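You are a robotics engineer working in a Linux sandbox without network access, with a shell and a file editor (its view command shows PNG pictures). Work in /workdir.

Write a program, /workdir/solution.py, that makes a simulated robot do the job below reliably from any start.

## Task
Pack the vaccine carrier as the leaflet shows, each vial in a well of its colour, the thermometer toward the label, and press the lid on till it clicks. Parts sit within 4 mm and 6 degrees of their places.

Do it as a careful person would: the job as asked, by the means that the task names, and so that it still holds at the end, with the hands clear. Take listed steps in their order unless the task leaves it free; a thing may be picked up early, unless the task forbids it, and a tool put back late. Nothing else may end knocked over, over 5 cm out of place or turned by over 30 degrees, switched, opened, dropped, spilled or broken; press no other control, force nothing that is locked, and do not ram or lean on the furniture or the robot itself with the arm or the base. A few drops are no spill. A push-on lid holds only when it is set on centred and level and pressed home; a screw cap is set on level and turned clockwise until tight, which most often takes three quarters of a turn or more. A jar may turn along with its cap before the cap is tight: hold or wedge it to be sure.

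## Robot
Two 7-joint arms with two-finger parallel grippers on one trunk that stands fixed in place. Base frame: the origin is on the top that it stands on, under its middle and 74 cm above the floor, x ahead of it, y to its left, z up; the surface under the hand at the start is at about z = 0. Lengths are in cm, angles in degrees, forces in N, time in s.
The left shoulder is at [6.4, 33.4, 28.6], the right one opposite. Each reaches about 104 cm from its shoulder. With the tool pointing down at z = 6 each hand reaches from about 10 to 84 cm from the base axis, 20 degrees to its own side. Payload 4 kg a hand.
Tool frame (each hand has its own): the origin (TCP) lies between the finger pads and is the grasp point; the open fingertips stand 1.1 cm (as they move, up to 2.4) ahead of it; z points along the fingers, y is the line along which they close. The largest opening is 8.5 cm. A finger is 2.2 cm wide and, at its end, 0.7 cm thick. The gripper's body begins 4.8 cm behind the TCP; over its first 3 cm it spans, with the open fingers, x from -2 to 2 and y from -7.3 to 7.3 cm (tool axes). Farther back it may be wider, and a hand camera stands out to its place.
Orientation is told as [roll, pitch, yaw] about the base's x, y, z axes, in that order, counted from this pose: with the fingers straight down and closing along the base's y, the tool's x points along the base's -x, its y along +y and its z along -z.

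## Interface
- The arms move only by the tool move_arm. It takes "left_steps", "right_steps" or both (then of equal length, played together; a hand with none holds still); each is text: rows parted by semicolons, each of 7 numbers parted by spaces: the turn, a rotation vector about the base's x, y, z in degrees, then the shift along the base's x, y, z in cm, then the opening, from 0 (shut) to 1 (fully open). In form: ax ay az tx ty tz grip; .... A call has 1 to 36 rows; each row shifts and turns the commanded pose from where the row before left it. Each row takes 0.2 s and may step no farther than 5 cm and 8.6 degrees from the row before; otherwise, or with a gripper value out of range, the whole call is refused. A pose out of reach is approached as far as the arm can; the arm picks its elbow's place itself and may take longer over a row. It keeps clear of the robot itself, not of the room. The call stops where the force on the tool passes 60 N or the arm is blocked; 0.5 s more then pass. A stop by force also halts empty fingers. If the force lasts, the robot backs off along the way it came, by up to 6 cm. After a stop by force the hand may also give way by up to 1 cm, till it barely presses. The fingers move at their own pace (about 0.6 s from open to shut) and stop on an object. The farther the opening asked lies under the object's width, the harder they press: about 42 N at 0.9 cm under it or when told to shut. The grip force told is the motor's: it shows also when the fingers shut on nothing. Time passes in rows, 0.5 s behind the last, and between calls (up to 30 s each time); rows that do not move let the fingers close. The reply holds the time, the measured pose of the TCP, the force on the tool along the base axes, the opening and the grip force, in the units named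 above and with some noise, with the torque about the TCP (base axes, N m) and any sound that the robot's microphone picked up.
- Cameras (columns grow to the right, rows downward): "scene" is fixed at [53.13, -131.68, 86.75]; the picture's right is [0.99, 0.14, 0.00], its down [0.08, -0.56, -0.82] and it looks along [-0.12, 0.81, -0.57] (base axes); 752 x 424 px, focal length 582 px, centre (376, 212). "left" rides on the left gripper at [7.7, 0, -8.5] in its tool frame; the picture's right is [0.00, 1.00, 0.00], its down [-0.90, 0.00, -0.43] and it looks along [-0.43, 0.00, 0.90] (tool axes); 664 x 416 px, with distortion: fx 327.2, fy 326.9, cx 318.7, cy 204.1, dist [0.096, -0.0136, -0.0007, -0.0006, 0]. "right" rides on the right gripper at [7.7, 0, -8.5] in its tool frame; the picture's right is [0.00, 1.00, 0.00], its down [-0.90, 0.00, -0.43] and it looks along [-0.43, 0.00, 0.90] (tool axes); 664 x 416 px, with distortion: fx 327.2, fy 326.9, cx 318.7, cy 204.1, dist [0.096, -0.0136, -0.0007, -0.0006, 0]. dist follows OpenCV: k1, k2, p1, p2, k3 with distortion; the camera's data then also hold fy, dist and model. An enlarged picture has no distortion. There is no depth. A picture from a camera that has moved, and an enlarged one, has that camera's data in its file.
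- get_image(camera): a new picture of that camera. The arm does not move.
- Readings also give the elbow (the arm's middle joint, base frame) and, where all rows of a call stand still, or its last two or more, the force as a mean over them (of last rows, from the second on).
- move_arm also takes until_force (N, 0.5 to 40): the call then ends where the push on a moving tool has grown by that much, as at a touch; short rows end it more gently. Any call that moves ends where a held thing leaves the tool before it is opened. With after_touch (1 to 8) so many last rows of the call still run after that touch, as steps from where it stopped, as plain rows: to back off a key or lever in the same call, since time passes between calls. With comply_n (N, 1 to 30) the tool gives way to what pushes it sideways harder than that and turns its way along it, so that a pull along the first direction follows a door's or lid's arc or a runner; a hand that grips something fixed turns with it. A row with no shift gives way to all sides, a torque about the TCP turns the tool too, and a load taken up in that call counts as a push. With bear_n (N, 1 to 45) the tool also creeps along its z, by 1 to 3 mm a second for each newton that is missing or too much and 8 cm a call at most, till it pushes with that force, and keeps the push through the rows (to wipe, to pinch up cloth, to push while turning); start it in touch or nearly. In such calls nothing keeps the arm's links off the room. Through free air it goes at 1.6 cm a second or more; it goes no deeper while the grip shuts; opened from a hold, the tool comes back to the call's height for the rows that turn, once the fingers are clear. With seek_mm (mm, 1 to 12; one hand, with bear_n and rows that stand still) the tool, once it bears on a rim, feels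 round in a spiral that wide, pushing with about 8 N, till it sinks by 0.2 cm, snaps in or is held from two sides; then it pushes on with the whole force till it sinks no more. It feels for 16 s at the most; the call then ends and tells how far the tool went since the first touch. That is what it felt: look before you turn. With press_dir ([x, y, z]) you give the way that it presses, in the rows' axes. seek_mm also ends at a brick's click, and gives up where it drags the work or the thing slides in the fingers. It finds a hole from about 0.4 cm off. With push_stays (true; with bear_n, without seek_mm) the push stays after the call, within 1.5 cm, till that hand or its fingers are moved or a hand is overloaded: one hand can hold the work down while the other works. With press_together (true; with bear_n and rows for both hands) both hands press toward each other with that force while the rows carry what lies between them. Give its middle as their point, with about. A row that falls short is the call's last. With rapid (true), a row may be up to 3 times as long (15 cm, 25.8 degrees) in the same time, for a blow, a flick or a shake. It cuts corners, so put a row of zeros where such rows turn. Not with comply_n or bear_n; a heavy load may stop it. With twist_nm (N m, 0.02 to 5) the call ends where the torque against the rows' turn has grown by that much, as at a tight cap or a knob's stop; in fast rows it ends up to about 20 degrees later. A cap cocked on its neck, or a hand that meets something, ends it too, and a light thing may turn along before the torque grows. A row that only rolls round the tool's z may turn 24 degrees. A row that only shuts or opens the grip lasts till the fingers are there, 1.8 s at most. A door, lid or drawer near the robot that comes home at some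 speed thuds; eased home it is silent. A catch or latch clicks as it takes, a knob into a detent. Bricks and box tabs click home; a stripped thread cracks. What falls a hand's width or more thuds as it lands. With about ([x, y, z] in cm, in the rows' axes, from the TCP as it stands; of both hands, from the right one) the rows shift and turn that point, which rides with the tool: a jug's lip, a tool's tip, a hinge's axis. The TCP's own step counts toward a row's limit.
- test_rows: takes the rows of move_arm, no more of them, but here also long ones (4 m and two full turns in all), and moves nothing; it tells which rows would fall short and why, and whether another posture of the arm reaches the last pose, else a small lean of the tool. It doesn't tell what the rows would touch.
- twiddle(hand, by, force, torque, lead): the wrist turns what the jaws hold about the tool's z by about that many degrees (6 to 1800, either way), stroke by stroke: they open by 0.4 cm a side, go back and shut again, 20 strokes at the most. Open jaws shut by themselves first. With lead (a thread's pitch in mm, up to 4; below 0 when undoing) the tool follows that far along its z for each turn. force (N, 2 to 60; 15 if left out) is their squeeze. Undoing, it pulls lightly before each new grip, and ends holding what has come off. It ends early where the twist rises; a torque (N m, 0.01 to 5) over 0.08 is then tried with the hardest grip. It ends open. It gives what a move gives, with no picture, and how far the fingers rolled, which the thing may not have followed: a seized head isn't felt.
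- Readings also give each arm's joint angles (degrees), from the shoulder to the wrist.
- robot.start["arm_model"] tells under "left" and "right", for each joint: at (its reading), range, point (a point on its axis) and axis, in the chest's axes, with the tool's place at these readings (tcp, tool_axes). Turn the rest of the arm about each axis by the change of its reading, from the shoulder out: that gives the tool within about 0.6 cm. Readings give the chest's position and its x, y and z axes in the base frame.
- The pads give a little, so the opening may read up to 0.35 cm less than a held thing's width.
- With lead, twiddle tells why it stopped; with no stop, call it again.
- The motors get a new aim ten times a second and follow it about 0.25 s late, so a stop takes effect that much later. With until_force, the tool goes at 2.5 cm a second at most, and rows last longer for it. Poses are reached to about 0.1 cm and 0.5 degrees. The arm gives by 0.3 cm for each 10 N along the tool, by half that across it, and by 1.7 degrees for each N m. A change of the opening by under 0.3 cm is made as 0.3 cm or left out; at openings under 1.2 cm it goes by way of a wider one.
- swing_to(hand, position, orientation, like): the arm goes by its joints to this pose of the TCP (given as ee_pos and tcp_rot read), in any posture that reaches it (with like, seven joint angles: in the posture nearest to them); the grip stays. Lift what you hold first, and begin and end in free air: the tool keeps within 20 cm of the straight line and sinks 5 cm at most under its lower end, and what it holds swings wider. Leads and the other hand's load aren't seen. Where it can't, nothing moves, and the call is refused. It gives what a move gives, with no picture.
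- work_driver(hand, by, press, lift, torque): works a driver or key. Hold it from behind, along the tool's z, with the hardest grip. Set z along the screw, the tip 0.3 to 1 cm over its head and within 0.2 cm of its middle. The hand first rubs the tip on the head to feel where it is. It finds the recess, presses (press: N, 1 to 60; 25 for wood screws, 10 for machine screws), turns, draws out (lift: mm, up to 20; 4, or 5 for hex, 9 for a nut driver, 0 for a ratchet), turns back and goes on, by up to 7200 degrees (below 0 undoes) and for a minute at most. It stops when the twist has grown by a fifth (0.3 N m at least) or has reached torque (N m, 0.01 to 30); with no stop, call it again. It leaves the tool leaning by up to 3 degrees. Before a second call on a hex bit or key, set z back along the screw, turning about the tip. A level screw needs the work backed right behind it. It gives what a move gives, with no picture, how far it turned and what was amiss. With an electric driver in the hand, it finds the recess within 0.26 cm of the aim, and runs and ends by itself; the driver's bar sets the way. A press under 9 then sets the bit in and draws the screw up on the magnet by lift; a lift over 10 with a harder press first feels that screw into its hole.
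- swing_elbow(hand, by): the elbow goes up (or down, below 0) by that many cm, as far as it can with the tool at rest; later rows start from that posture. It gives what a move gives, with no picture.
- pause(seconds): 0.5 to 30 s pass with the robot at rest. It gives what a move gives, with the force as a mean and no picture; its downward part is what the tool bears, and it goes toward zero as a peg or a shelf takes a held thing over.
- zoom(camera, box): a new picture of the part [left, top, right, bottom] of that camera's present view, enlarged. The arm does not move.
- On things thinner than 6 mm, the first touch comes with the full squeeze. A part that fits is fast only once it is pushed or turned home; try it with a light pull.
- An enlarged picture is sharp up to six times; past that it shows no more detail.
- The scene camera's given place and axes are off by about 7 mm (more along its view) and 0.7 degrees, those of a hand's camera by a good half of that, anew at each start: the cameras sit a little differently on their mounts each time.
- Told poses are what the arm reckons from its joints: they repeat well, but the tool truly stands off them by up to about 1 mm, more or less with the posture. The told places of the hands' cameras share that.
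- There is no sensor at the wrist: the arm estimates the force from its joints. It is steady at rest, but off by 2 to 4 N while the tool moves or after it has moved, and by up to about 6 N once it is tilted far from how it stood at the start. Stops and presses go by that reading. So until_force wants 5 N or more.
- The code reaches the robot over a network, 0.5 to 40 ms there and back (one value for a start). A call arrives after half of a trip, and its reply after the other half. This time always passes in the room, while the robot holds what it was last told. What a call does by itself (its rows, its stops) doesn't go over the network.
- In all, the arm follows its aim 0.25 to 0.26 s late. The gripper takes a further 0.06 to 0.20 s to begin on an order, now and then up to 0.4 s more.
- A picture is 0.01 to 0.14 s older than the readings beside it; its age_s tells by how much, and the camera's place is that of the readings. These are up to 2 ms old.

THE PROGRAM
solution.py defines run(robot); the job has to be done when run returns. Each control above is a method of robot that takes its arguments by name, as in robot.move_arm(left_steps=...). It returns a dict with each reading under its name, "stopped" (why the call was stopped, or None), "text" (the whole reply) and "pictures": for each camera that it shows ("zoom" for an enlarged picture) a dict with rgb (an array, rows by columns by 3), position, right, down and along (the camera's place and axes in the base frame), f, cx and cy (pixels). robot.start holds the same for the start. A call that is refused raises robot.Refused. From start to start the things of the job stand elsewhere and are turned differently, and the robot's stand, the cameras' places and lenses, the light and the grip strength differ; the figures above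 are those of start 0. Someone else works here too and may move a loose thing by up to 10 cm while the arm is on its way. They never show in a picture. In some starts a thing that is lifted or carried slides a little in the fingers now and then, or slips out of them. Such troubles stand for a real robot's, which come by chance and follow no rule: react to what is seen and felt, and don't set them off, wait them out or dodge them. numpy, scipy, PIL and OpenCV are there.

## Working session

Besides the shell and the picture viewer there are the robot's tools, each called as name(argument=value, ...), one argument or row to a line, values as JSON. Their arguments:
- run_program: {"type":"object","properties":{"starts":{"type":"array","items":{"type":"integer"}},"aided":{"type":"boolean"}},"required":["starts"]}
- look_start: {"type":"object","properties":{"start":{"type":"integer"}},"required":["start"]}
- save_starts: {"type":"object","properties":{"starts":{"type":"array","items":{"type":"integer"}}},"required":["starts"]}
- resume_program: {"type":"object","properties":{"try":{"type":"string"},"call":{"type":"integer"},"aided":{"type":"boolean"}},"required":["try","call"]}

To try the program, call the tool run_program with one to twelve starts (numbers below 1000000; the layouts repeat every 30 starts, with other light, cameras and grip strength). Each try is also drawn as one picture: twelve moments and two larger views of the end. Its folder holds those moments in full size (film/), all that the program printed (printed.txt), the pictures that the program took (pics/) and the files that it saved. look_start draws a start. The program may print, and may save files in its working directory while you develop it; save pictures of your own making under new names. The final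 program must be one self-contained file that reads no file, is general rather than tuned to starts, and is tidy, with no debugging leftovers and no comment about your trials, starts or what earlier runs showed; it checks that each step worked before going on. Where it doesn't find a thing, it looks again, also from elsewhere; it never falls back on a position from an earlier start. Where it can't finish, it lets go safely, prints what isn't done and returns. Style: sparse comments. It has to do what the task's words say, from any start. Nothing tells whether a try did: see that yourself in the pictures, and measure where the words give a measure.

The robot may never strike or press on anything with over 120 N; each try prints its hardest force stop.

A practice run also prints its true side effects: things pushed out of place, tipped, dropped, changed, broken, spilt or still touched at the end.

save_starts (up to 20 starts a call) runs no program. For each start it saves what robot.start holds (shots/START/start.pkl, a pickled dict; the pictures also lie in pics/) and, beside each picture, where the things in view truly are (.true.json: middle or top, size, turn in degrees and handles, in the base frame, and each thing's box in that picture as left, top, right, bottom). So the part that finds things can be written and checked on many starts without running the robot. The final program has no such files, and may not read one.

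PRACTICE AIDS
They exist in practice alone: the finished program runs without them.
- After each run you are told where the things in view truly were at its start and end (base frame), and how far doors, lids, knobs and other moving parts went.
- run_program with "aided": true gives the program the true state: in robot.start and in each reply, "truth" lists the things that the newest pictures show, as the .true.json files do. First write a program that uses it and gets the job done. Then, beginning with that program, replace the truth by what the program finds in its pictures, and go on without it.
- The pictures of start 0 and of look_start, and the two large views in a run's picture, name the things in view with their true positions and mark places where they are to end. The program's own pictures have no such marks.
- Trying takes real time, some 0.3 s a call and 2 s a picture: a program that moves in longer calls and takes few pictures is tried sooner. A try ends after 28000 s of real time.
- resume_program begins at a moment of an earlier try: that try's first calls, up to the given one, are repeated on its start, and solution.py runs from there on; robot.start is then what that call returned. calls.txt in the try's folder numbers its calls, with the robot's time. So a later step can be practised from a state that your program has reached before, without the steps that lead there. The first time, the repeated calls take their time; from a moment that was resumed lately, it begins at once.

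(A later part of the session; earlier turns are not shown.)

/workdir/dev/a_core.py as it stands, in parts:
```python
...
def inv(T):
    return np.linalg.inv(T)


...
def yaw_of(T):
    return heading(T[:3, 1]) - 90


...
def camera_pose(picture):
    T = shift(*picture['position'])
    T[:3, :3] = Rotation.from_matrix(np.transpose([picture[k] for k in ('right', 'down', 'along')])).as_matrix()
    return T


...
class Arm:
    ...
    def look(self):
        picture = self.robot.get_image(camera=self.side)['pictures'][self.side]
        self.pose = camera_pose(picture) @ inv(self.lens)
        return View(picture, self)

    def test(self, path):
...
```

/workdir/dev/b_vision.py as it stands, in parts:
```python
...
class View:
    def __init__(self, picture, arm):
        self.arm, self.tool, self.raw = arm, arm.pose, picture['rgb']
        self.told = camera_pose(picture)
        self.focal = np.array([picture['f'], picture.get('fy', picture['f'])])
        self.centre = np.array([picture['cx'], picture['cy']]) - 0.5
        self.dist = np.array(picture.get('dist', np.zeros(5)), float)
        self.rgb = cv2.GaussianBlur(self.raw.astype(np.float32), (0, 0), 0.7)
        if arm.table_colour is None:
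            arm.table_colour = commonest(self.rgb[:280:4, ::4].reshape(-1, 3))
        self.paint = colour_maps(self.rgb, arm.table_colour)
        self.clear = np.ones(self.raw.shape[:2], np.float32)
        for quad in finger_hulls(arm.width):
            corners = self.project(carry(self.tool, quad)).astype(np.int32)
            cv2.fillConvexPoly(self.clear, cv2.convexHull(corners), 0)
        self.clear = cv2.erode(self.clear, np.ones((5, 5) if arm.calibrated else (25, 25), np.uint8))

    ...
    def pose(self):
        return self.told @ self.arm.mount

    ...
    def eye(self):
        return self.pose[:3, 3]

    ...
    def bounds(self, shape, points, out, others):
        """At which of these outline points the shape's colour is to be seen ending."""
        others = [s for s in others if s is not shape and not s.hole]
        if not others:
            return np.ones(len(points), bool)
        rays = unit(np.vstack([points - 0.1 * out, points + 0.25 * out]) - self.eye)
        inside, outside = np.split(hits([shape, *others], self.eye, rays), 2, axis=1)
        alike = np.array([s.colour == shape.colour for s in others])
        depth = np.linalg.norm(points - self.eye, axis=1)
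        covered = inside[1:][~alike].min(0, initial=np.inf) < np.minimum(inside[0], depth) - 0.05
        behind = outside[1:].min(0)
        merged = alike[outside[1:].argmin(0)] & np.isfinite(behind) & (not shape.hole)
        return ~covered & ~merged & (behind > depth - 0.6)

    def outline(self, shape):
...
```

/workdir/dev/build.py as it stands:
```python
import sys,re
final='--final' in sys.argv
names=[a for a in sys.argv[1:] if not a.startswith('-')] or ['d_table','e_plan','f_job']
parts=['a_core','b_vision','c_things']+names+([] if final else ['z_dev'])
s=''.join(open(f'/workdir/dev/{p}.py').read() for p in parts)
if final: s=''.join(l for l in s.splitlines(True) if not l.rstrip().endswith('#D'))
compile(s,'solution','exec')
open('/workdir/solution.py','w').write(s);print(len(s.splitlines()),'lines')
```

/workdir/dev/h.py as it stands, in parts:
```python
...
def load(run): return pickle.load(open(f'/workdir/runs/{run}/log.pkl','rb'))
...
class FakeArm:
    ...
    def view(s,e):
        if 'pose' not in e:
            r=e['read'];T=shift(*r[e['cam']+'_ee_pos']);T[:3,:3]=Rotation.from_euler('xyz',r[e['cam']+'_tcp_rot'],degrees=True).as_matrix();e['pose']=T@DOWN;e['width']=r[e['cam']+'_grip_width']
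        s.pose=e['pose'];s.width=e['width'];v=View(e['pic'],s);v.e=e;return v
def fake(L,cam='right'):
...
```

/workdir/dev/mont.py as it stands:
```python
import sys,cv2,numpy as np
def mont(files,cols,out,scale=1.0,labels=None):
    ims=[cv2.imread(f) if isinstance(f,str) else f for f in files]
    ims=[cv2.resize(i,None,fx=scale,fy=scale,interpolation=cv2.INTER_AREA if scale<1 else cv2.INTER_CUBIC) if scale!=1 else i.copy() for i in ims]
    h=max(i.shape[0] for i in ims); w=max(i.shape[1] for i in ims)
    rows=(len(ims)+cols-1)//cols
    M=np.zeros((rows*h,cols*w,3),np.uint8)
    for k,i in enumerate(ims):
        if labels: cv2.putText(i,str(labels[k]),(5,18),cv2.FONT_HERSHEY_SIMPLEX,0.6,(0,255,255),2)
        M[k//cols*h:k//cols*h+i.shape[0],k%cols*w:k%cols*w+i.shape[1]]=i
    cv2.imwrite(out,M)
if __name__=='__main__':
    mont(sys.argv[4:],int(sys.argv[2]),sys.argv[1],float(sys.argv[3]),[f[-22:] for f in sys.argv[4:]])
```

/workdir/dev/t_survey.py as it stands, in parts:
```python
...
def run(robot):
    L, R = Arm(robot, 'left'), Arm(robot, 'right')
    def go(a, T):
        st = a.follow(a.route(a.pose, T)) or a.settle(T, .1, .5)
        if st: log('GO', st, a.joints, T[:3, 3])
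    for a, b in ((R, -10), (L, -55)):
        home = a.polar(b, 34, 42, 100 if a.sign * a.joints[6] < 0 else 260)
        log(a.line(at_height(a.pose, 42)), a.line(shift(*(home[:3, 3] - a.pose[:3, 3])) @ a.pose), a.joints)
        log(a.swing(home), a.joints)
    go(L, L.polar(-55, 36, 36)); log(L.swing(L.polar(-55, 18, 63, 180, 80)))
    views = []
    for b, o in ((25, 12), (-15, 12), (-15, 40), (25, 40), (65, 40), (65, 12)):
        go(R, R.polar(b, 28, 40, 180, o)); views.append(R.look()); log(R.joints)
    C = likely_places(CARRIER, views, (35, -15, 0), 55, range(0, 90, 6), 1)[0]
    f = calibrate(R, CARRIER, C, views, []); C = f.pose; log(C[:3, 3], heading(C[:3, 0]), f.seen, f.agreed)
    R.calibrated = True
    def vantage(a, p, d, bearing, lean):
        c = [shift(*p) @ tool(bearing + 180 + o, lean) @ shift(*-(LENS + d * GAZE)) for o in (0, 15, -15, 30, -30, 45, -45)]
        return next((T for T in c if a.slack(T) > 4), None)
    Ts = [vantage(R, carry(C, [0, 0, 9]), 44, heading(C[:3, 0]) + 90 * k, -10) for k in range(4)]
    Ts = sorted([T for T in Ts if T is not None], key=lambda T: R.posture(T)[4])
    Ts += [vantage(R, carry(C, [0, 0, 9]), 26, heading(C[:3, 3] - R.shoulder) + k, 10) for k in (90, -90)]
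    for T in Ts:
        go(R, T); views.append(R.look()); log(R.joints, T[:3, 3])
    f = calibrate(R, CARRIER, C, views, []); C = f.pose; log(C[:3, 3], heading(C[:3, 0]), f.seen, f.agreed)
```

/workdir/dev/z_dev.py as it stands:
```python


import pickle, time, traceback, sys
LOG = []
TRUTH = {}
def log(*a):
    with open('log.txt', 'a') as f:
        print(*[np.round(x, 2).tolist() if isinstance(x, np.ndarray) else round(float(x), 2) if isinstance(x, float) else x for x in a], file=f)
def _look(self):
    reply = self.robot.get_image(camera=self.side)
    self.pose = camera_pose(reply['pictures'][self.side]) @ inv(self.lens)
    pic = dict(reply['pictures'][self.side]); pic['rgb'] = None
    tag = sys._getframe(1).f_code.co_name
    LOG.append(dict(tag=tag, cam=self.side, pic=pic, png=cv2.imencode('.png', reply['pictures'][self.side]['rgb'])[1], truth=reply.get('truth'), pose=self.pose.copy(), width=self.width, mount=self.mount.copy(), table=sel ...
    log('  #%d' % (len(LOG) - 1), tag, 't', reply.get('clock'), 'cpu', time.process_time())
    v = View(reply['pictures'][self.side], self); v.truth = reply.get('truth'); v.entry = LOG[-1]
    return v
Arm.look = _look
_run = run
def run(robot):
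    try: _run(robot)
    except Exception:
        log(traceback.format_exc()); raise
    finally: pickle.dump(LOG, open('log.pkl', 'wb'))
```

```bash
cd /workdir/dev; cat ../runs/014_start20/log.txt; python3 - <<'EOF'
from h import *
np.set_printoptions(suppress=True)
for run in ['010_start0','010_start6']:
    L=load(run)
    for e in L:
        if e['tag'].startswith(('grip',)) and e['cam']=='right':
            M=inv(e['pose'])@camera_pose(e['pic']);print(run,e['tag'],round(yaw_of(e['pose'])),M[:3,3].round(2),M[:3,2].round(3))
L=load('014_start20')
mont([cv2.imdecode(e['png'],1)[...,::-1] for e in L],4,'m1.png',.55,list(range(len(L))))
EOF
```

```text
None None [4.0, 3.1, 16.2, 82.8, -0.8, 94.2, -167.8]
None [-9.2, 3.6, 2.3, 82.1, -0.4, 94.5, -78.6]
fell short None [45.8, 3.8, -8.7, 82.0, 0.6, 94.1, 125.6]
None [46.9, 3.7, -7.5, 82.0, 0.4, 94.2, 80.7]
None
  #0 run t None cpu 0.5
[9.6, -4.8, -12.6, 93.6, -1.7, 79.2, 2.5]
  #1 run t None cpu 0.58
[-8.4, -5.1, 7.2, 94.3, 0.5, 78.5, 0.2]
  #2 run t None cpu 0.66
[-8.3, -4.8, 7.3, 94.0, 0.1, 51.0, 1.1]
  #3 run t None cpu 0.74
[10.1, -5.2, -12.3, 94.2, -3.0, 50.6, 3.2]
  #4 run t None cpu 0.82
[28.3, -5.3, -31.6, 93.3, -7.0, 51.6, 6.6]
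  #5 run t None cpu 0.89
[28.2, -5.4, -31.8, 93.5, -3.8, 79.3, 5.3]
[31.44, -17.93, -0.0] 44.95 [143, 94, 0, 57, 20, 107] [143, 75, 0, 57, 6, 99]
  #6 run t None cpu 1.19
[-40.2, -32.2, -12.4, 113.8, -16.2, 94.9, -107.1] [19.78, -29.56, 37.81]
  #7 run t None cpu 1.27
[-20.6, 14.9, -27.0, 78.6, -1.1, 94.3, -51.1] [43.07, -29.58, 37.81]
  #8 run t None cpu 1.36
[15.3, 33.9, -46.1, 56.5, 22.6, 107.6, -8.0] [43.09, -6.29, 37.81]
  #9 run t None cpu 1.46
[2.6, 11.9, -82.4, 91.6, 19.5, 93.5, 49.5] [19.8, -6.27, 37.81]
  #10 run t None cpu 1.54
[-43.6, 30.8, -92.5, 114.7, 23.1, 65.3, 63.5] [31.01, -17.22, 24.35]
  #11 run t None cpu 1.64
[0.6, 6.4, -41.8, 115.1, 15.6, 63.2, -108.2] [31.87, -18.63, 24.35]
[31.32, -17.99, -0.0] 45.01 [143, 93, 0, 58, 20, 107, 132, 132, 131, 131, 149, 150] [143, 76, 0, 27, 1, 86, 100, 100, 84, 107, 149, 150]
010_start0 grip ice pack -129 [ 7.53  0.01 -8.45] [-0.43   0.001  0.903]
010_start0 grip ice pack 51 [ 7.84  0.   -8.47] [-0.431  0.     0.902]
010_start0 grip ice pack -224 [ 7.72  0.14 -8.44] [-0.43  -0.     0.903]
010_start0 grip ice pack -229 [ 7.68  0.14 -8.45] [-0.43   0.     0.903]
010_start0 grip vial insert -28 [ 7.72 -0.16 -8.45] [-0.431 -0.     0.902]
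010_start0 grip vaccine vial 37 [ 7.8  -0.03 -8.39] [-0.43  -0.     0.903]
010_start0 grip vaccine vial -159 [ 7.55  0.07 -8.4 ] [-0.429  0.     0.903]
010_start0 grip diluent vial -192 [ 7.59  0.14 -8.48] [-0.43  -0.001  0.903]
010_start0 grip thermometer -194 [ 7.65  0.16 -8.41] [-0.429 -0.001  0.903]
010_start0 grip foam pad -249 [ 7.73  0.12 -8.47] [-0.43  -0.001  0.903]
010_start0 grip carrier lid -142 [ 7.5   0.01 -8.45] [-0.43   0.001  0.903]
010_start6 grip ice pack -135 [ 7.76  0.03 -8.43] [-0.429 -0.     0.903]
010_start6 grip ice pack -200 [ 7.74 -0.09 -8.46] [-0.43   0.     0.903]
010_start6 grip ice pack 45 [ 7.56 -0.04 -8.45] [-0.431  0.     0.902]
010_start6 grip ice pack -87 [ 7.73  0.1  -8.47] [-0.429 -0.001  0.903]
010_start6 grip vial insert -92 [ 7.74  0.08 -8.46] [-0.43  -0.     0.903]
010_start6 grip vaccine vial -193 [ 7.75 -0.07 -8.44] [-0.431 -0.001  0.903]
010_start6 grip vaccine vial -160 [ 7.79 -0.04 -8.42] [-0.431 -0.001  0.902]
010_start6 grip diluent vial -177 [ 7.8  -0.05 -8.44] [-0.431 -0.001  0.902]
010_start6 grip diluent vial -195 [ 7.74 -0.06 -8.43] [-0.431 -0.001  0.902]
010_start6 grip thermometer 20 [ 7.58  0.01 -8.43] [-0.431  0.     0.902]
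010_start6 grip foam pad -219 [ 7.72 -0.07 -8.48] [-0.431  0.     0.902]
010_start6 grip carrier lid -50 [ 7.66  0.11 -8.42] [-0.429  0.     0.903]
```

View /workdir/dev/m1.png

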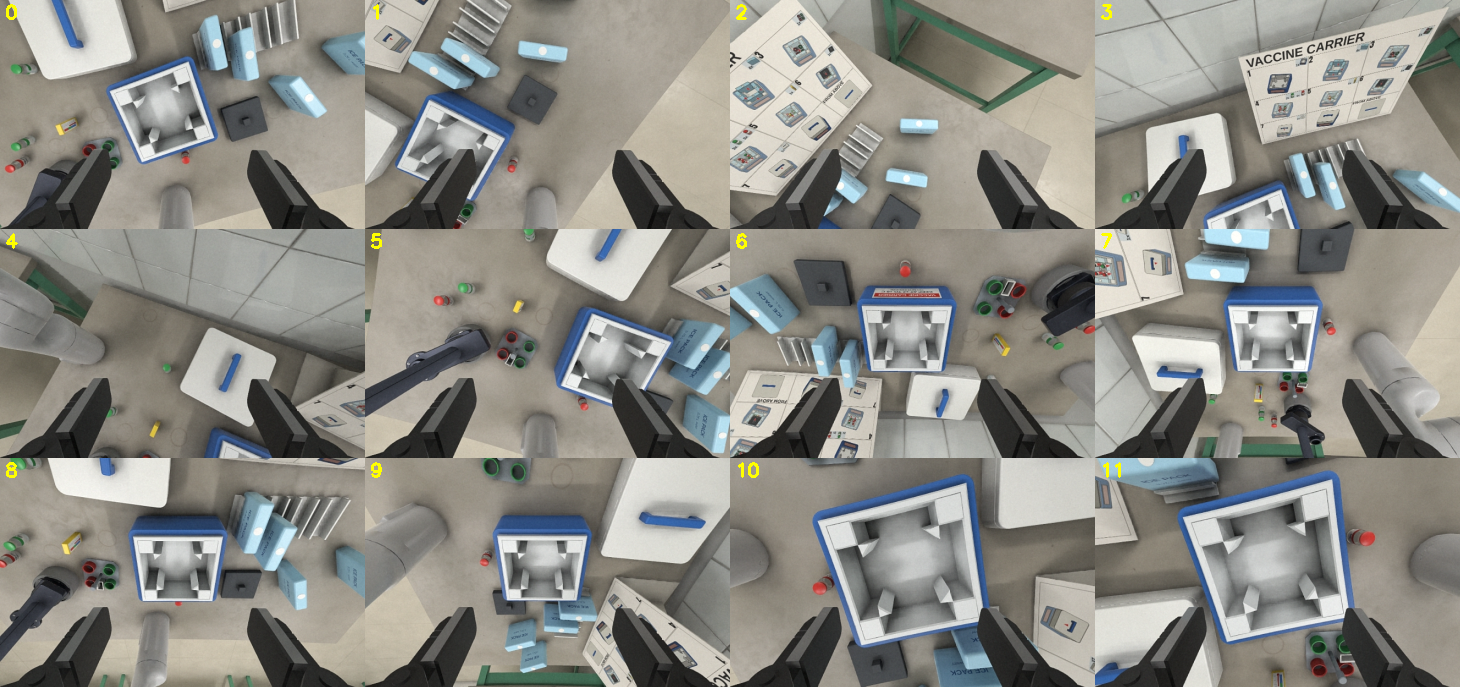

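```bash
cd /workdir/dev; python3 - <<'EOF'
from h import *
np.set_printoptions(suppress=True,linewidth=150)
for run in ['009_start3']+[f'010_start{k}' for k in (0,1,2,4,6,7,8)]:
    L=load(run)
    for cam in('right','left'):
        E=[e for e in L if e['tag'].startswith(('grip','pre','over')) and e['cam']==cam]
        if len(E)<6: continue
        A=np.vstack([np.hstack([e['pose'][:3,:3],np.eye(3)[:,:2]]) for e in E]);b=np.hstack([np.array(e['pic']['position'])-e['pose'][:3,3] for e in E])
        x=np.linalg.lstsq(A,b,rcond=None)[0];r=(A@x-b).reshape(-1,3);print(run,cam,len(E),x.round(3),'res',r.std(0).round(3),np.abs(r).max().round(2))
        if cam=='right':
            E=[e for e in L if e['tag'] in('moved ice pack','high ice pack','survey','moved vaccine vial') and e['cam']==cam]
            A=np.vstack([np.hstack([e['pose'][:3,:3],np.eye(3)[:,:2]]) for e in E]);b=np.hstack([np.array(e['pic']['position'])-e['pose'][:3,3] for e in E])
            print('    unsettled',np.linalg.norm((A@x-b).reshape(-1,3),axis=1).round(2))
EOF
cat ../runs/014_start20/pics/$(ls ../runs/014_start20/pics | grep json | grep -v true | tail -1)
```

```text
009_start3 right 37 [ 7.684  0.004 -8.448 -0.101  0.099] res [0.017 0.014 0.016] 0.05
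    unsettled [0.03 0.05 0.02 0.03 0.02 0.05 0.02 0.03 0.02 0.02 0.03 0.04 0.04 0.04 0.02]
010_start0 right 34 [ 7.681  0.001 -8.445 -0.093 -0.111] res [0.017 0.019 0.011] 0.05
    unsettled [0.03 0.02 0.03 0.02 0.02 0.01 0.03 0.02 0.03 0.03 0.02 0.02 0.02 0.01 0.03]
010_start1 right 34 [ 7.681 -0.003 -8.447 -0.005  0.1  ] res [0.018 0.015 0.018] 0.05
    unsettled [0.02 0.01 0.02 0.01 0.09 0.05 0.05 0.04 0.03 0.06 0.04 0.03 0.04 0.05 0.02]
010_start2 right 34 [ 7.685  0.    -8.446  0.029  0.127] res [0.016 0.015 0.018] 0.06
    unsettled [0.02 0.02 0.02 0.01 0.02 0.03 0.04 0.01 0.01 0.02 0.03 0.03 0.05 0.03 0.02]
010_start4 right 37 [ 7.686  0.004 -8.445 -0.124  0.07 ] res [0.017 0.014 0.015] 0.04
    unsettled [0.02 0.03 0.02 0.03 0.02 0.03 0.02 0.03 0.04 0.06 0.03 0.04 0.03 0.01 0.02]
010_start6 right 37 [ 7.682 -0.001 -8.452  0.09   0.053] res [0.014 0.017 0.017] 0.06
    unsettled [0.03 0.01 0.04 0.06 0.03 0.01 0.01 0.07 0.03 0.02 0.03 0.01 0.03 0.01 0.03]
010_start7 right 31 [ 7.686  0.005 -8.454  0.127  0.065] res [0.02  0.015 0.015] 0.05
    unsettled [0.04 0.03 0.03 0.05 0.04 0.03 0.03 0.04 0.04 0.02 0.01 0.06 0.02 0.01]
010_start7 left 6 [ 7.69   0.003 -8.418  0.072 -0.04 ] res [0.014 0.009 0.013] 0.02
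010_start8 right 34 [ 7.682  0.004 -8.45  -0.129 -0.01 ] res [0.017 0.018 0.019] 0.05
    unsettled [0.04 0.02 0.01 0.04 0.03 0.04 0.01 0.03 0.02 0.02 0.03 0.03 0.02 0.04 0.03]
{"position": [34.96, -23.75, 34.04], "right": [-0.8522, -0.5232, 0.0036], "down": [-0.5029, 0.821, 0.2702], "along": [-0.1443, 0.2285, -0.9628], "f": 327.2, "cx": 318.7, "cy": 204.1, "fy": 326.9, "dist": [0.096, -0.0136, -0.0007, -0.0006, 0], "model": "radial", "age_s": 0.049}
```

```bash
cd /workdir/dev
python3 - <<'EOF'
s=open('a_core.py').read()
s=s.replace('''        picture = self.robot.get_image(camera=self.side)['pictures'][self.side]
        self.pose = camera_pose(picture) @ inv(self.lens)
        return View(picture, self)
''','''        return View(self.robot.get_image(camera=self.side)['pictures'][self.side], self)
''')
open('a_core.py','w').write(s)
s=open('b_vision.py').read()
s=s.replace('''        self.told = camera_pose(picture)
''','').replace("return self.told @ self.arm.mount","return self.tool @ self.arm.lens @ self.arm.mount")
s=s.replace('''        merged = alike[outside[1:].argmin(0)] & np.isfinite(behind) & (not shape.hole)
        return ~covered & ~merged & (behind > depth - 0.6)
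''','''        merged = np.isinf(behind) if shape.hole else alike[outside[1:].argmin(0)] & np.isfinite(behind)
        return ~covered & ~merged & (behind > depth - 0.6)
''')
open('b_vision.py','w').write(s)
s=open('z_dev.py').read()
s=s.replace("    self.pose = camera_pose(reply['pictures'][self.side]) @ inv(self.lens)\n","").replace("'t', reply.get('clock'), ","").replace("mount=self.mount.copy()","lens=self.lens, mount=self.mount.copy()")
open('z_dev.py','w').write(s)
s=open('t_survey.py').read()
s=s.replace("((25, 12), (-15, 12), (-15, 40), (25, 40), (65, 40), (65, 12))","((25, 10), (-15, 12), (-15, 34), (10, 42), (35, 36), (65, 26), (65, 5))")
open('t_survey.py','w').write(s)
s=open('h.py').read()
s=s.replace("s.pose=e['pose'];","s.lens=e.get('lens',getattr(s,'lens',inv(e['pose'])@camera_pose(e['pic'])))\n        if 'png' in e: e['pic']['rgb']=cv2.imdecode(e['png'],1)\n        s.pose=e['pose'];")
open('h.py','w').write(s)
EOF
python3 build.py t_survey
```

```text
649 lines
```

run_program(
  starts=[0,3,7,11,12,18,20,22,27],
  aided=true,
)

```text
start 0: the program ran to its end; ended at 62 s after 45 calls; force stops 0; side effects: none; picture: runs/015_start0/film.png
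truly, at the start (base frame, cm): ice pack middle [48.8, -23.4, 5.2], turned 51.0 degrees; ice pack middle [53.4, -27.2, 5.2], turned 51.0 degrees; ice pack middle [58.0, -57.1, 4.8], turned -44.0 degrees; ice pack middle [46.6, -50.0, 4.8], turned -49.0 degrees; vial insert middle [13.1, -7.0, 3.6], turned -28.0 degrees; vaccine vial middle [9.2, 2.5, 2.5], turned 22.0 degrees; vaccine vial middle [16.9, 14.0, 2.5], turned 66.0 degrees; diluent vial middle [13.7, -27.5, 2.5], turned -5.0 degrees; diluent vial middle [22.4, 1.5, 2.5], turned 18.0 degrees; thermometer middle [10.7, 9.1, 3.4], turned -14.0 degrees; foam pad middle [24.0, -42.3, 1.7], turned -159.0 degrees; carrier lid middle [43.5, 7.6, 4.6], turned -142.0 degrees; ice pack rack middle [55.7, -29.1, 1.3], turned -39.0 degrees; vaccine carrier middle [31.5, -18.0, 4.9], turned -45.0 degrees; leaflet middle [73.3, -18.6, 13.3], turned -53.0 degrees
truly, at the end (base frame, cm): ice pack middle [48.8, -23.4, 5.2], turned 51.0 degrees; ice pack middle [53.4, -27.2, 5.2], turned 51.0 degrees; ice pack middle [58.0, -57.1, 4.8], turned -44.0 degrees; ice pack middle [46.6, -50.0, 4.8], turned -49.0 degrees; vial insert middle [13.1, -7.0, 3.6], turned -28.0 degrees; vaccine vial middle [9.2, 2.5, 2.5], turned 22.0 degrees; vaccine vial middle [16.9, 14.0, 2.5], turned 66.0 degrees; diluent vial middle [13.7, -27.5, 2.5], turned -5.0 degrees; diluent vial middle [22.4, 1.5, 2.5], turned 18.0 degrees; thermometer middle [10.7, 9.1, 3.4], turned -14.0 degrees; foam pad middle [24.0, -42.3, 1.7], turned -159.0 degrees; carrier lid middle [43.5, 7.6, 4.6], turned -142.0 degrees; vaccine carrier middle [31.5, -18.0, 4.9], turned -45.0 degrees; ice pack rack middle [55.7, -29.1, 1.3], turned -39.0 degrees; leaflet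 middle [73.3, -18.6, 13.3], turned -53.0 degrees

start 3: the program ran to its end; ended at 60 s after 44 calls; force stops 0; side effects: none; picture: runs/015_start3/film.png
truly, at the start (base frame, cm): ice pack middle [67.8, -39.0, 4.8], turned -148.0 degrees; ice pack middle [53.1, -41.0, 4.8], turned -54.0 degrees; ice pack middle [57.8, -25.3, 5.2], turned 52.0 degrees; ice pack middle [62.5, -29.0, 5.2], turned 52.0 degrees; vial insert middle [14.5, 2.6, 3.6], turned -22.0 degrees; vaccine vial middle [9.8, 11.6, 2.5], turned 162.0 degrees; vaccine vial middle [4.2, 22.2, 2.5], turned -133.0 degrees; diluent vial middle [32.7, 23.7, 2.5], turned -35.0 degrees; diluent vial middle [25.5, 20.4, 2.5], turned 32.0 degrees; thermometer middle [19.7, 11.2, 3.4], turned 41.0 degrees; foam pad middle [23.8, -33.3, 1.7], turned 45.0 degrees; carrier lid middle [44.1, 13.3, 4.6], turned -53.0 degrees; ice pack rack middle [55.4, -23.4, 1.3], turned -38.0 degrees; vaccine carrier middle [31.5, -11.0, 4.9], turned -45.0 degrees; leaflet middle [71.5, -11.8, 13.3], turned -50.0 degrees
truly, at the end (base frame, cm): ice pack middle [67.8, -39.0, 4.8], turned -148.0 degrees; ice pack middle [53.1, -41.0, 4.8], turned -54.0 degrees; ice pack middle [57.8, -25.3, 5.2], turned 52.0 degrees; ice pack middle [62.5, -29.0, 5.2], turned 52.0 degrees; vial insert middle [14.5, 2.6, 3.6], turned -22.0 degrees; vaccine vial middle [9.8, 11.6, 2.5], turned 162.0 degrees; vaccine vial middle [4.2, 22.2, 2.5], turned -133.0 degrees; diluent vial middle [32.7, 23.7, 2.5], turned -35.0 degrees; diluent vial middle [25.5, 20.4, 2.5], turned 32.0 degrees; thermometer middle [19.7, 11.2, 3.4], turned 41.0 degrees; foam pad middle [23.8, -33.3, 1.7], turned 45.0 degrees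; carrier lid middle [44.1, 13.3, 4.6], turned -53.0 degrees; vaccine carrier middle [31.5, -11.0, 4.9], turned -45.0 degrees; ice pack rack middle [55.4, -23.4, 1.3], turned -38.0 degrees; leaflet middle [71.5, -11.8, 13.3], turned -50.0 degrees

start 7: the program ran to its end; ended at 68 s after 45 calls; force stops 0; side effects: none; picture: runs/015_start7/film.png
truly, at the start (base frame, cm): ice pack middle [50.1, -22.8, 5.2], turned 42.0 degrees; ice pack middle [67.8, -44.9, 4.8], turned -60.0 degrees; ice pack middle [58.1, -31.7, 5.2], turned 42.0 degrees; ice pack middle [60.1, -49.3, 4.8], turned 155.0 degrees; vial insert middle [13.0, -4.2, 3.6], turned 123.0 degrees; vaccine vial middle [24.7, 14.8, 2.5], turned 180.0 degrees; vaccine vial middle [53.2, -3.3, 2.5], turned -169.0 degrees; diluent vial middle [13.5, -29.4, 2.5], turned -42.0 degrees; diluent vial middle [33.5, 22.0, 2.5], turned -4.0 degrees; thermometer middle [17.4, 12.9, 3.4], turned -4.0 degrees; foam pad middle [41.5, -40.4, 1.7], turned 85.0 degrees; carrier lid middle [42.7, 9.2, 4.6], turned -43.0 degrees; vaccine carrier middle [31.5, -18.0, 4.9], turned -45.0 degrees; ice pack rack middle [56.1, -29.5, 1.3], turned -48.0 degrees; leaflet middle [73.6, -18.6, 13.3], turned -51.0 degrees
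truly, at the end (base frame, cm): ice pack middle [50.1, -22.8, 5.2], turned 42.0 degrees; ice pack middle [67.8, -44.9, 4.8], turned -60.0 degrees; ice pack middle [58.1, -31.7, 5.2], turned 42.0 degrees; ice pack middle [60.1, -49.3, 4.8], turned 155.0 degrees; vial insert middle [13.0, -4.2, 3.6], turned 123.0 degrees; vaccine vial middle [24.7, 14.8, 2.5], turned 180.0 degrees; vaccine vial middle [53.2, -3.3, 2.5], turned -169.0 degrees; diluent vial middle [13.5, -29.4, 2.5], turned -42.0 degrees; diluent vial middle [33.5, 22.0, 2.5], turned -4.0 degrees; thermometer middle [17.4, 12.9, 3.4], turned -4.0 degrees; foam pad middle [41.5, -40.4, 1.7], turned 85.0 degrees; carrier lid middle [42.7, 9.2, 4.6], turned -43.0 degrees; vaccine carrier middle [31.5, -18.0, 4.9], turned -45.0 degrees; ice pack rack middle [56.1, -29.5, 1.3], turned -48.0 degrees; leaflet middle [73.6, -18.6, 13.3], turned -51.0 degrees

start 11: the program ran to its end; ended at 58 s after 38 calls; force stops 0; side effects: none; picture: runs/015_start11/film.png
truly, at the start (base frame, cm): ice pack middle [46.2, -26.7, 5.2], turned 38.0 degrees; ice pack middle [49.9, -31.5, 5.2], turned 38.0 degrees; ice pack middle [60.3, -53.7, 4.8], turned -146.0 degrees; ice pack middle [57.2, -41.0, 5.2], turned 38.0 degrees; vial insert middle [13.0, -7.5, 3.6], turned -47.0 degrees; vaccine vial middle [48.6, -14.3, 2.5], turned -19.0 degrees; diluent vial middle [8.0, 1.3, 2.5], turned -159.0 degrees; diluent vial middle [26.8, 3.6, 2.5], turned 46.0 degrees; thermometer middle [17.4, 4.4, 3.4], turned 45.0 degrees; foam pad middle [30.3, -45.6, 1.7], turned -79.0 degrees; carrier lid middle [41.1, 10.0, 4.6], turned -51.0 degrees; ice pack rack middle [51.7, -33.8, 1.3], turned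 -52.0 degrees; vaccine carrier middle [31.5, -18.0, 4.9], turned -45.0 degrees; leaflet middle [77.4, -23.7, 13.3], turned -53.0 degrees
truly, at the end (base frame, cm): ice pack middle [46.2, -26.7, 5.2], turned 38.0 degrees; ice pack middle [49.9, -31.5, 5.2], turned 38.0 degrees; ice pack middle [60.3, -53.7, 4.8], turned -146.0 degrees; ice pack middle [57.2, -41.0, 5.2], turned 38.0 degrees; vial insert middle [13.0, -7.5, 3.6], turned -47.0 degrees; vaccine vial middle [48.6, -14.3, 2.5], turned -19.0 degrees; vaccine vial middle [27.2, 20.6, 2.5], turned 151.0 degrees; diluent vial middle [8.0, 1.3, 2.5], turned -159.0 degrees; diluent vial middle [26.8, 3.6, 2.5], turned 46.0 degrees; thermometer middle [17.4, 4.4, 3.4], turned 45.0 degrees; foam pad middle [30.3, -45.6, 1.7], turned -79.0 degrees; carrier lid middle [41.1, 10.0, 4.6], turned -51.0 degrees; vaccine carrier middle [31.5, -18.0, 4.9], turned -45.0 degrees; ice pack rack middle [51.7, -33.8, 1.3], turned -52.0 degrees

start 12: the program ran to its end; ended at 64 s after 40 calls; force stops 0; side effects: none; picture: runs/015_start12/film.png
truly, at the start (base frame, cm): ice pack middle [49.0, -25.0, 5.2], turned 49.0 degrees; ice pack middle [53.5, -29.0, 5.2], turned 49.0 degrees; ice pack middle [64.5, -51.4, 4.8], turned 70.0 degrees; ice pack middle [62.6, -36.9, 5.2], turned 49.0 degrees; vial insert middle [14.2, -9.7, 3.6], turned -43.0 degrees; vaccine vial middle [48.6, -4.9, 2.5], turned 133.0 degrees; vaccine vial middle [23.4, 17.7, 2.5], turned 77.0 degrees; diluent vial middle [8.8, -2.8, 2.5], turned -55.0 degrees; diluent vial middle [14.3, 17.8, 2.5], turned -150.0 degrees; thermometer middle [16.3, 0.5, 3.4], turned 23.0 degrees; foam pad middle [40.2, -41.3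, 1.7], turned -71.0 degrees; carrier lid middle [43.8, 12.6, 4.6], turned 42.0 degrees; ice pack rack middle [55.8, -30.9, 1.3], turned -41.0 degrees; leaflet middle [76.7, -24.5, 13.3], turned -47.0 degrees; vaccine carrier middle [31.5, -18.0, 4.9], turned -45.0 degrees
truly, at the end (base frame, cm): ice pack middle [49.0, -25.0, 5.2], turned 49.0 degrees; ice pack middle [53.5, -29.0, 5.2], turned 49.0 degrees; ice pack middle [64.5, -51.4, 4.8], turned 70.0 degrees; ice pack middle [62.6, -36.9, 5.2], turned 49.0 degrees; vial insert middle [14.2, -9.7, 3.6], turned -43.0 degrees; vaccine vial middle [48.6, -4.9, 2.5], turned 133.0 degrees; vaccine vial middle [23.4, 17.7, 2.5], turned 77.0 degrees; diluent vial middle [8.8, -2.8, 2.5], turned -55.0 degrees; diluent vial middle [14.3, 17.8, 2.5], turned -150.0 degrees; thermometer middle [16.3, 0.5, 3.4], turned 23.0 degrees; foam pad middle [40.2, -41.3, 1.7], turned -71.0 degrees; carrier lid middle [43.8, 12.6, 4.6], turned 42.0 degrees; vaccine carrier middle [31.5, -18.0, 4.9], turned -45.0 degrees; ice pack rack middle [55.8, -30.9, 1.3], turned -41.0 degrees

start 18: the program ran to its end; ended at 63 s after 42 calls; force stops 0; side effects: none; picture: runs/015_start18/film.png
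truly, at the start (base frame, cm): ice pack middle [40.1, -34.1, 5.2], turned -2.0 degrees; ice pack middle [55.5, -12.9, 4.8], turned 112.0 degrees; ice pack middle [39.7, -46.1, 5.2], turned -2.0 degrees; ice pack middle [26.3, -51.8, 4.8], turned -155.0 degrees; vial insert middle [20.4, 3.4, 3.6], turned 173.0 degrees; vaccine vial middle [37.9, -0.6, 2.5], turned -75.0 degrees; vaccine vial middle [48.7, -10.8, 2.5], turned -122.0 degrees; diluent vial middle [45.1, -4.9, 2.5], turned 65.0 degrees; diluent vial middle [63.7, -14.4, 2.5], turned -102.0 degrees; thermometer middle [36.6, 15.6, 3.4], turned -5.0 degrees; foam pad middle [24.1, -40.0, 1.7], turned 165.0 degrees; carrier lid middle [56.7, 11.6, 4.6], turned -7.0 degrees; leaflet middle [58.9, -45.2, 13.3], turned -96.0 degrees; ice pack rack middle [39.8, -43.1, 1.3], turned -92.0 degrees; vaccine carrier middle [29.5, -15.0, 4.9], turned -90.0 degrees
truly, at the end (base frame, cm): ice pack middle [40.1, -34.1, 5.2], turned -2.0 degrees; ice pack middle [55.5, -12.9, 4.8], turned 112.0 degrees; ice pack middle [39.7, -46.1, 5.2], turned -2.0 degrees; ice pack middle [26.3, -51.8, 4.8], turned -155.0 degrees; vial insert middle [20.4, 3.4, 3.6], turned 173.0 degrees; vaccine vial middle [37.9, -0.6, 2.5], turned -75.0 degrees; vaccine vial middle [48.7, -10.8, 2.5], turned -122.0 degrees; diluent vial middle [45.1, -4.9, 2.5], turned 65.0 degrees; diluent vial middle [63.7, -14.4, 2.5], turned -102.0 degrees; thermometer middle [36.6, 15.6, 3.4], turned -5.0 degrees; foam pad middle [24.1, -40.0, 1.7], turned 165.0 degrees; carrier lid middle [56.7, 11.6, 4.6], turned -7.0 degrees; vaccine carrier middle [29.5, -15.0, 4.9], turned -90.0 degrees; ice pack rack middle [39.8, -43.1, 1.3], turned -92.0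 degrees; leaflet middle [58.9, -45.2, 13.3], turned -96.0 degrees

start 20: the program ran to its end; ended at 68 s after 46 calls; force stops 0; side effects: none; picture: runs/015_start20/film.png
truly, at the start (base frame, cm): ice pack middle [50.1, -21.8, 5.2], turned 42.0 degrees; ice pack middle [48.3, -45.0, 4.8], turned -113.0 degrees; ice pack middle [50.9, -29.0, 5.1], turned -140.0 degrees; ice pack middle [61.0, -51.8, 4.8], turned 74.0 degrees; vial insert middle [10.3, -7.1, 3.6], turned -54.0 degrees; vaccine vial middle [0.1, 12.2, 2.5], turned 33.0 degrees; vaccine vial middle [21.2, -28.9, 2.5], turned 171.0 degrees; diluent vial middle [26.0, 17.0, 2.5], turned 176.0 degrees; diluent vial middle [6.7, 12.5, 2.5], turned 158.0 degrees; thermometer middle [16.6, 3.4, 3.4], turned 40.0 degrees; foam pad middle [37.5, -39.1, 1.7], turned 45.0 degrees; carrier lid middle [41.3, 8.3, 4.6], turned -142.0 degrees; leaflet middle [73.6, -18.6, 13.3], turned -51.0 degrees; vaccine carrier middle [31.5, -18.0, 4.9], turned -45.0 degrees; ice pack rack middle [56.1, -28.5, 1.3], turned -48.0 degrees
truly, at the end (base frame, cm): ice pack middle [50.1, -21.8, 5.2], turned 42.0 degrees; ice pack middle [48.3, -45.0, 4.8], turned -113.0 degrees; ice pack middle [50.9, -29.0, 5.1], turned -140.0 degrees; ice pack middle [61.0, -51.8, 4.8], turned 74.0 degrees; vial insert middle [10.3, -7.1, 3.6], turned -54.0 degrees; vaccine vial middle [0.1, 12.2, 2.5], turned 33.0 degrees; vaccine vial middle [21.2, -28.9, 2.5], turned 171.0 degrees; diluent vial middle [26.0, 17.0, 2.5], turned 176.0 degrees; diluent vial middle [6.7, 12.5, 2.5], turned 158.0 degrees; thermometer middle [16.6, 3.4, 3.4], turned 40.0 degrees; foam pad middle [37.5, -39.1, 1.7],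 turned 45.0 degrees; carrier lid middle [41.3, 8.3, 4.6], turned -142.0 degrees; vaccine carrier middle [31.5, -18.0, 4.9], turned -45.0 degrees; ice pack rack middle [56.1, -28.5, 1.3], turned -48.0 degrees; leaflet middle [73.6, -18.6, 13.3], turned -51.0 degrees

start 22: the program ran to its end; ended at 64 s after 44 calls; force stops 0; side effects: none; picture: runs/015_start22/film.png
truly, at the start (base frame, cm): ice pack middle [48.6, 0.5, 4.8], turned -121.0 degrees; ice pack middle [54.6, -21.3, 5.2], turned 40.0 degrees; ice pack middle [67.4, -26.6, 4.8], turned -49.0 degrees; ice pack middle [50.8, -38.3, 4.8], turned -6.0 degrees; vial insert middle [14.1, 1.6, 3.6], turned -50.0 degrees; vaccine vial middle [23.5, -25.5, 2.5], turned 100.0 degrees; vaccine vial middle [58.5, 10.9, 2.5], turned 28.0 degrees; diluent vial middle [9.7, -18.4, 2.5], turned -124.0 degrees; diluent vial middle [23.7, 7.2, 2.5], turned 35.0 degrees; thermometer middle [19.4, 12.2, 3.4], turned -4.0 degrees; foam pad middle [40.9, -29.1, 1.7], turned -102.0 degrees; carrier lid middle [37.3, 17.8, 4.6], turned 130.0 degrees; ice pack rack middle [56.5, -23.6, 1.3], turned -50.0 degrees; vaccine carrier middle [31.5, -11.0, 4.9], turned -45.0 degrees; leaflet middle [73.6, -11.6, 13.3], turned -51.0 degrees
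truly, at the end (base frame, cm): ice pack middle [48.6, 0.5, 4.8], turned -121.0 degrees; ice pack middle [54.6, -21.3, 5.2], turned 40.0 degrees; ice pack middle [67.4, -26.6, 4.8], turned -49.0 degrees; ice pack middle [50.8, -38.3, 4.8], turned -6.0 degrees; vial insert middle [14.1, 1.6, 3.6], turned -50.0 degrees; vaccine vial middle [23.5, -25.5, 2.5], turned 100.0 degrees; vaccine vial middle [58.5, 10.9, 2.5], turned 28.0 degrees; diluent vial middle [9.7, -18.4, 2.5], turned -124.0 degrees; diluent vial middle [23.7, 7.2, 2.5], turned 35.0 degrees; thermometer middle [19.4, 12.2, 3.4], turned -4.0 degrees; foam pad middle [40.9, -29.1, 1.7], turned -102.0 degrees; carrier lid middle [37.3, 17.8, 4.6], turned 130.0 degrees; vaccine carrier middle [31.5, -11.0, 4.9], turned -45.0 degrees; ice pack rack middle [56.5, -23.6, 1.3], turned -50.0 degrees; leaflet middle [73.6, -11.6, 13.3], turned -51.0 degrees

start 27: the program ran to its end; ended at 66 s after 45 calls; force stops 0; side effects: none; picture: runs/015_start27/film.png
truly, at the start (base frame, cm): ice pack middle [17.3, -16.4, 4.8], turned 92.0 degrees; ice pack middle [43.0, -63.9, 4.8], turned 6.0 degrees; ice pack middle [43.0, -47.8, 5.2], turned 2.0 degrees; ice pack middle [43.3, -53.7, 5.2], turned 2.0 degrees; vial insert middle [21.7, -1.7, 3.6], turned -90.0 degrees; vaccine vial middle [50.5, 1.6, 2.5], turned 73.0 degrees; vaccine vial middle [27.2, 17.2, 2.5], turned -139.0 degrees; diluent vial middle [44.8, -4.0, 2.5], turned -143.0 degrees; diluent vial middle [53.6, 15.7, 2.5], turned 159.0 degrees; thermometer middle [48.7, 8.4, 3.4], turned -23.0 degrees; foam pad middle [24.6, -52.9, 1.7], turned -70.0 degrees; carrier lid middle [62.0, -13.3, 4.6], turned 178.0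 degrees; leaflet middle [63.7, -51.5, 13.3], turned -97.0 degrees; ice pack rack middle [42.9, -44.8, 1.3], turned -88.0 degrees; vaccine carrier middle [34.5, -20.0, 4.9], turned -90.0 degrees
truly, at the end (base frame, cm): ice pack middle [17.3, -16.4, 4.8], turned 92.0 degrees; ice pack middle [43.0, -63.9, 4.8], turned 6.0 degrees; ice pack middle [43.0, -47.8, 5.2], turned 2.0 degrees; ice pack middle [43.3, -53.7, 5.2], turned 2.0 degrees; vial insert middle [21.7, -1.7, 3.6], turned -90.0 degrees; vaccine vial middle [50.5, 1.6, 2.5], turned 73.0 degrees; vaccine vial middle [27.2, 17.2, 2.5], turned -139.0 degrees; diluent vial middle [44.8, -4.0, 2.5], turned -143.0 degrees; diluent vial middle [53.6, 15.7, 2.5], turned 159.0 degrees; thermometer middle [48.7, 8.4, 3.4], turned -23.0 degrees; foam pad middle [24.6, -52.9, 1.7], turned -70.0 degrees; carrier lid middle [62.0, -13.3, 4.6], turned 178.0 degrees; vaccine carrier middle [34.5, -20.0, 4.9], turned -90.0 degrees; ice pack rack middle [42.9, -44.8, 1.3], turned -88.0 degrees; leaflet middle [63.7, -51.5, 13.3], turned -97.0 degrees
```

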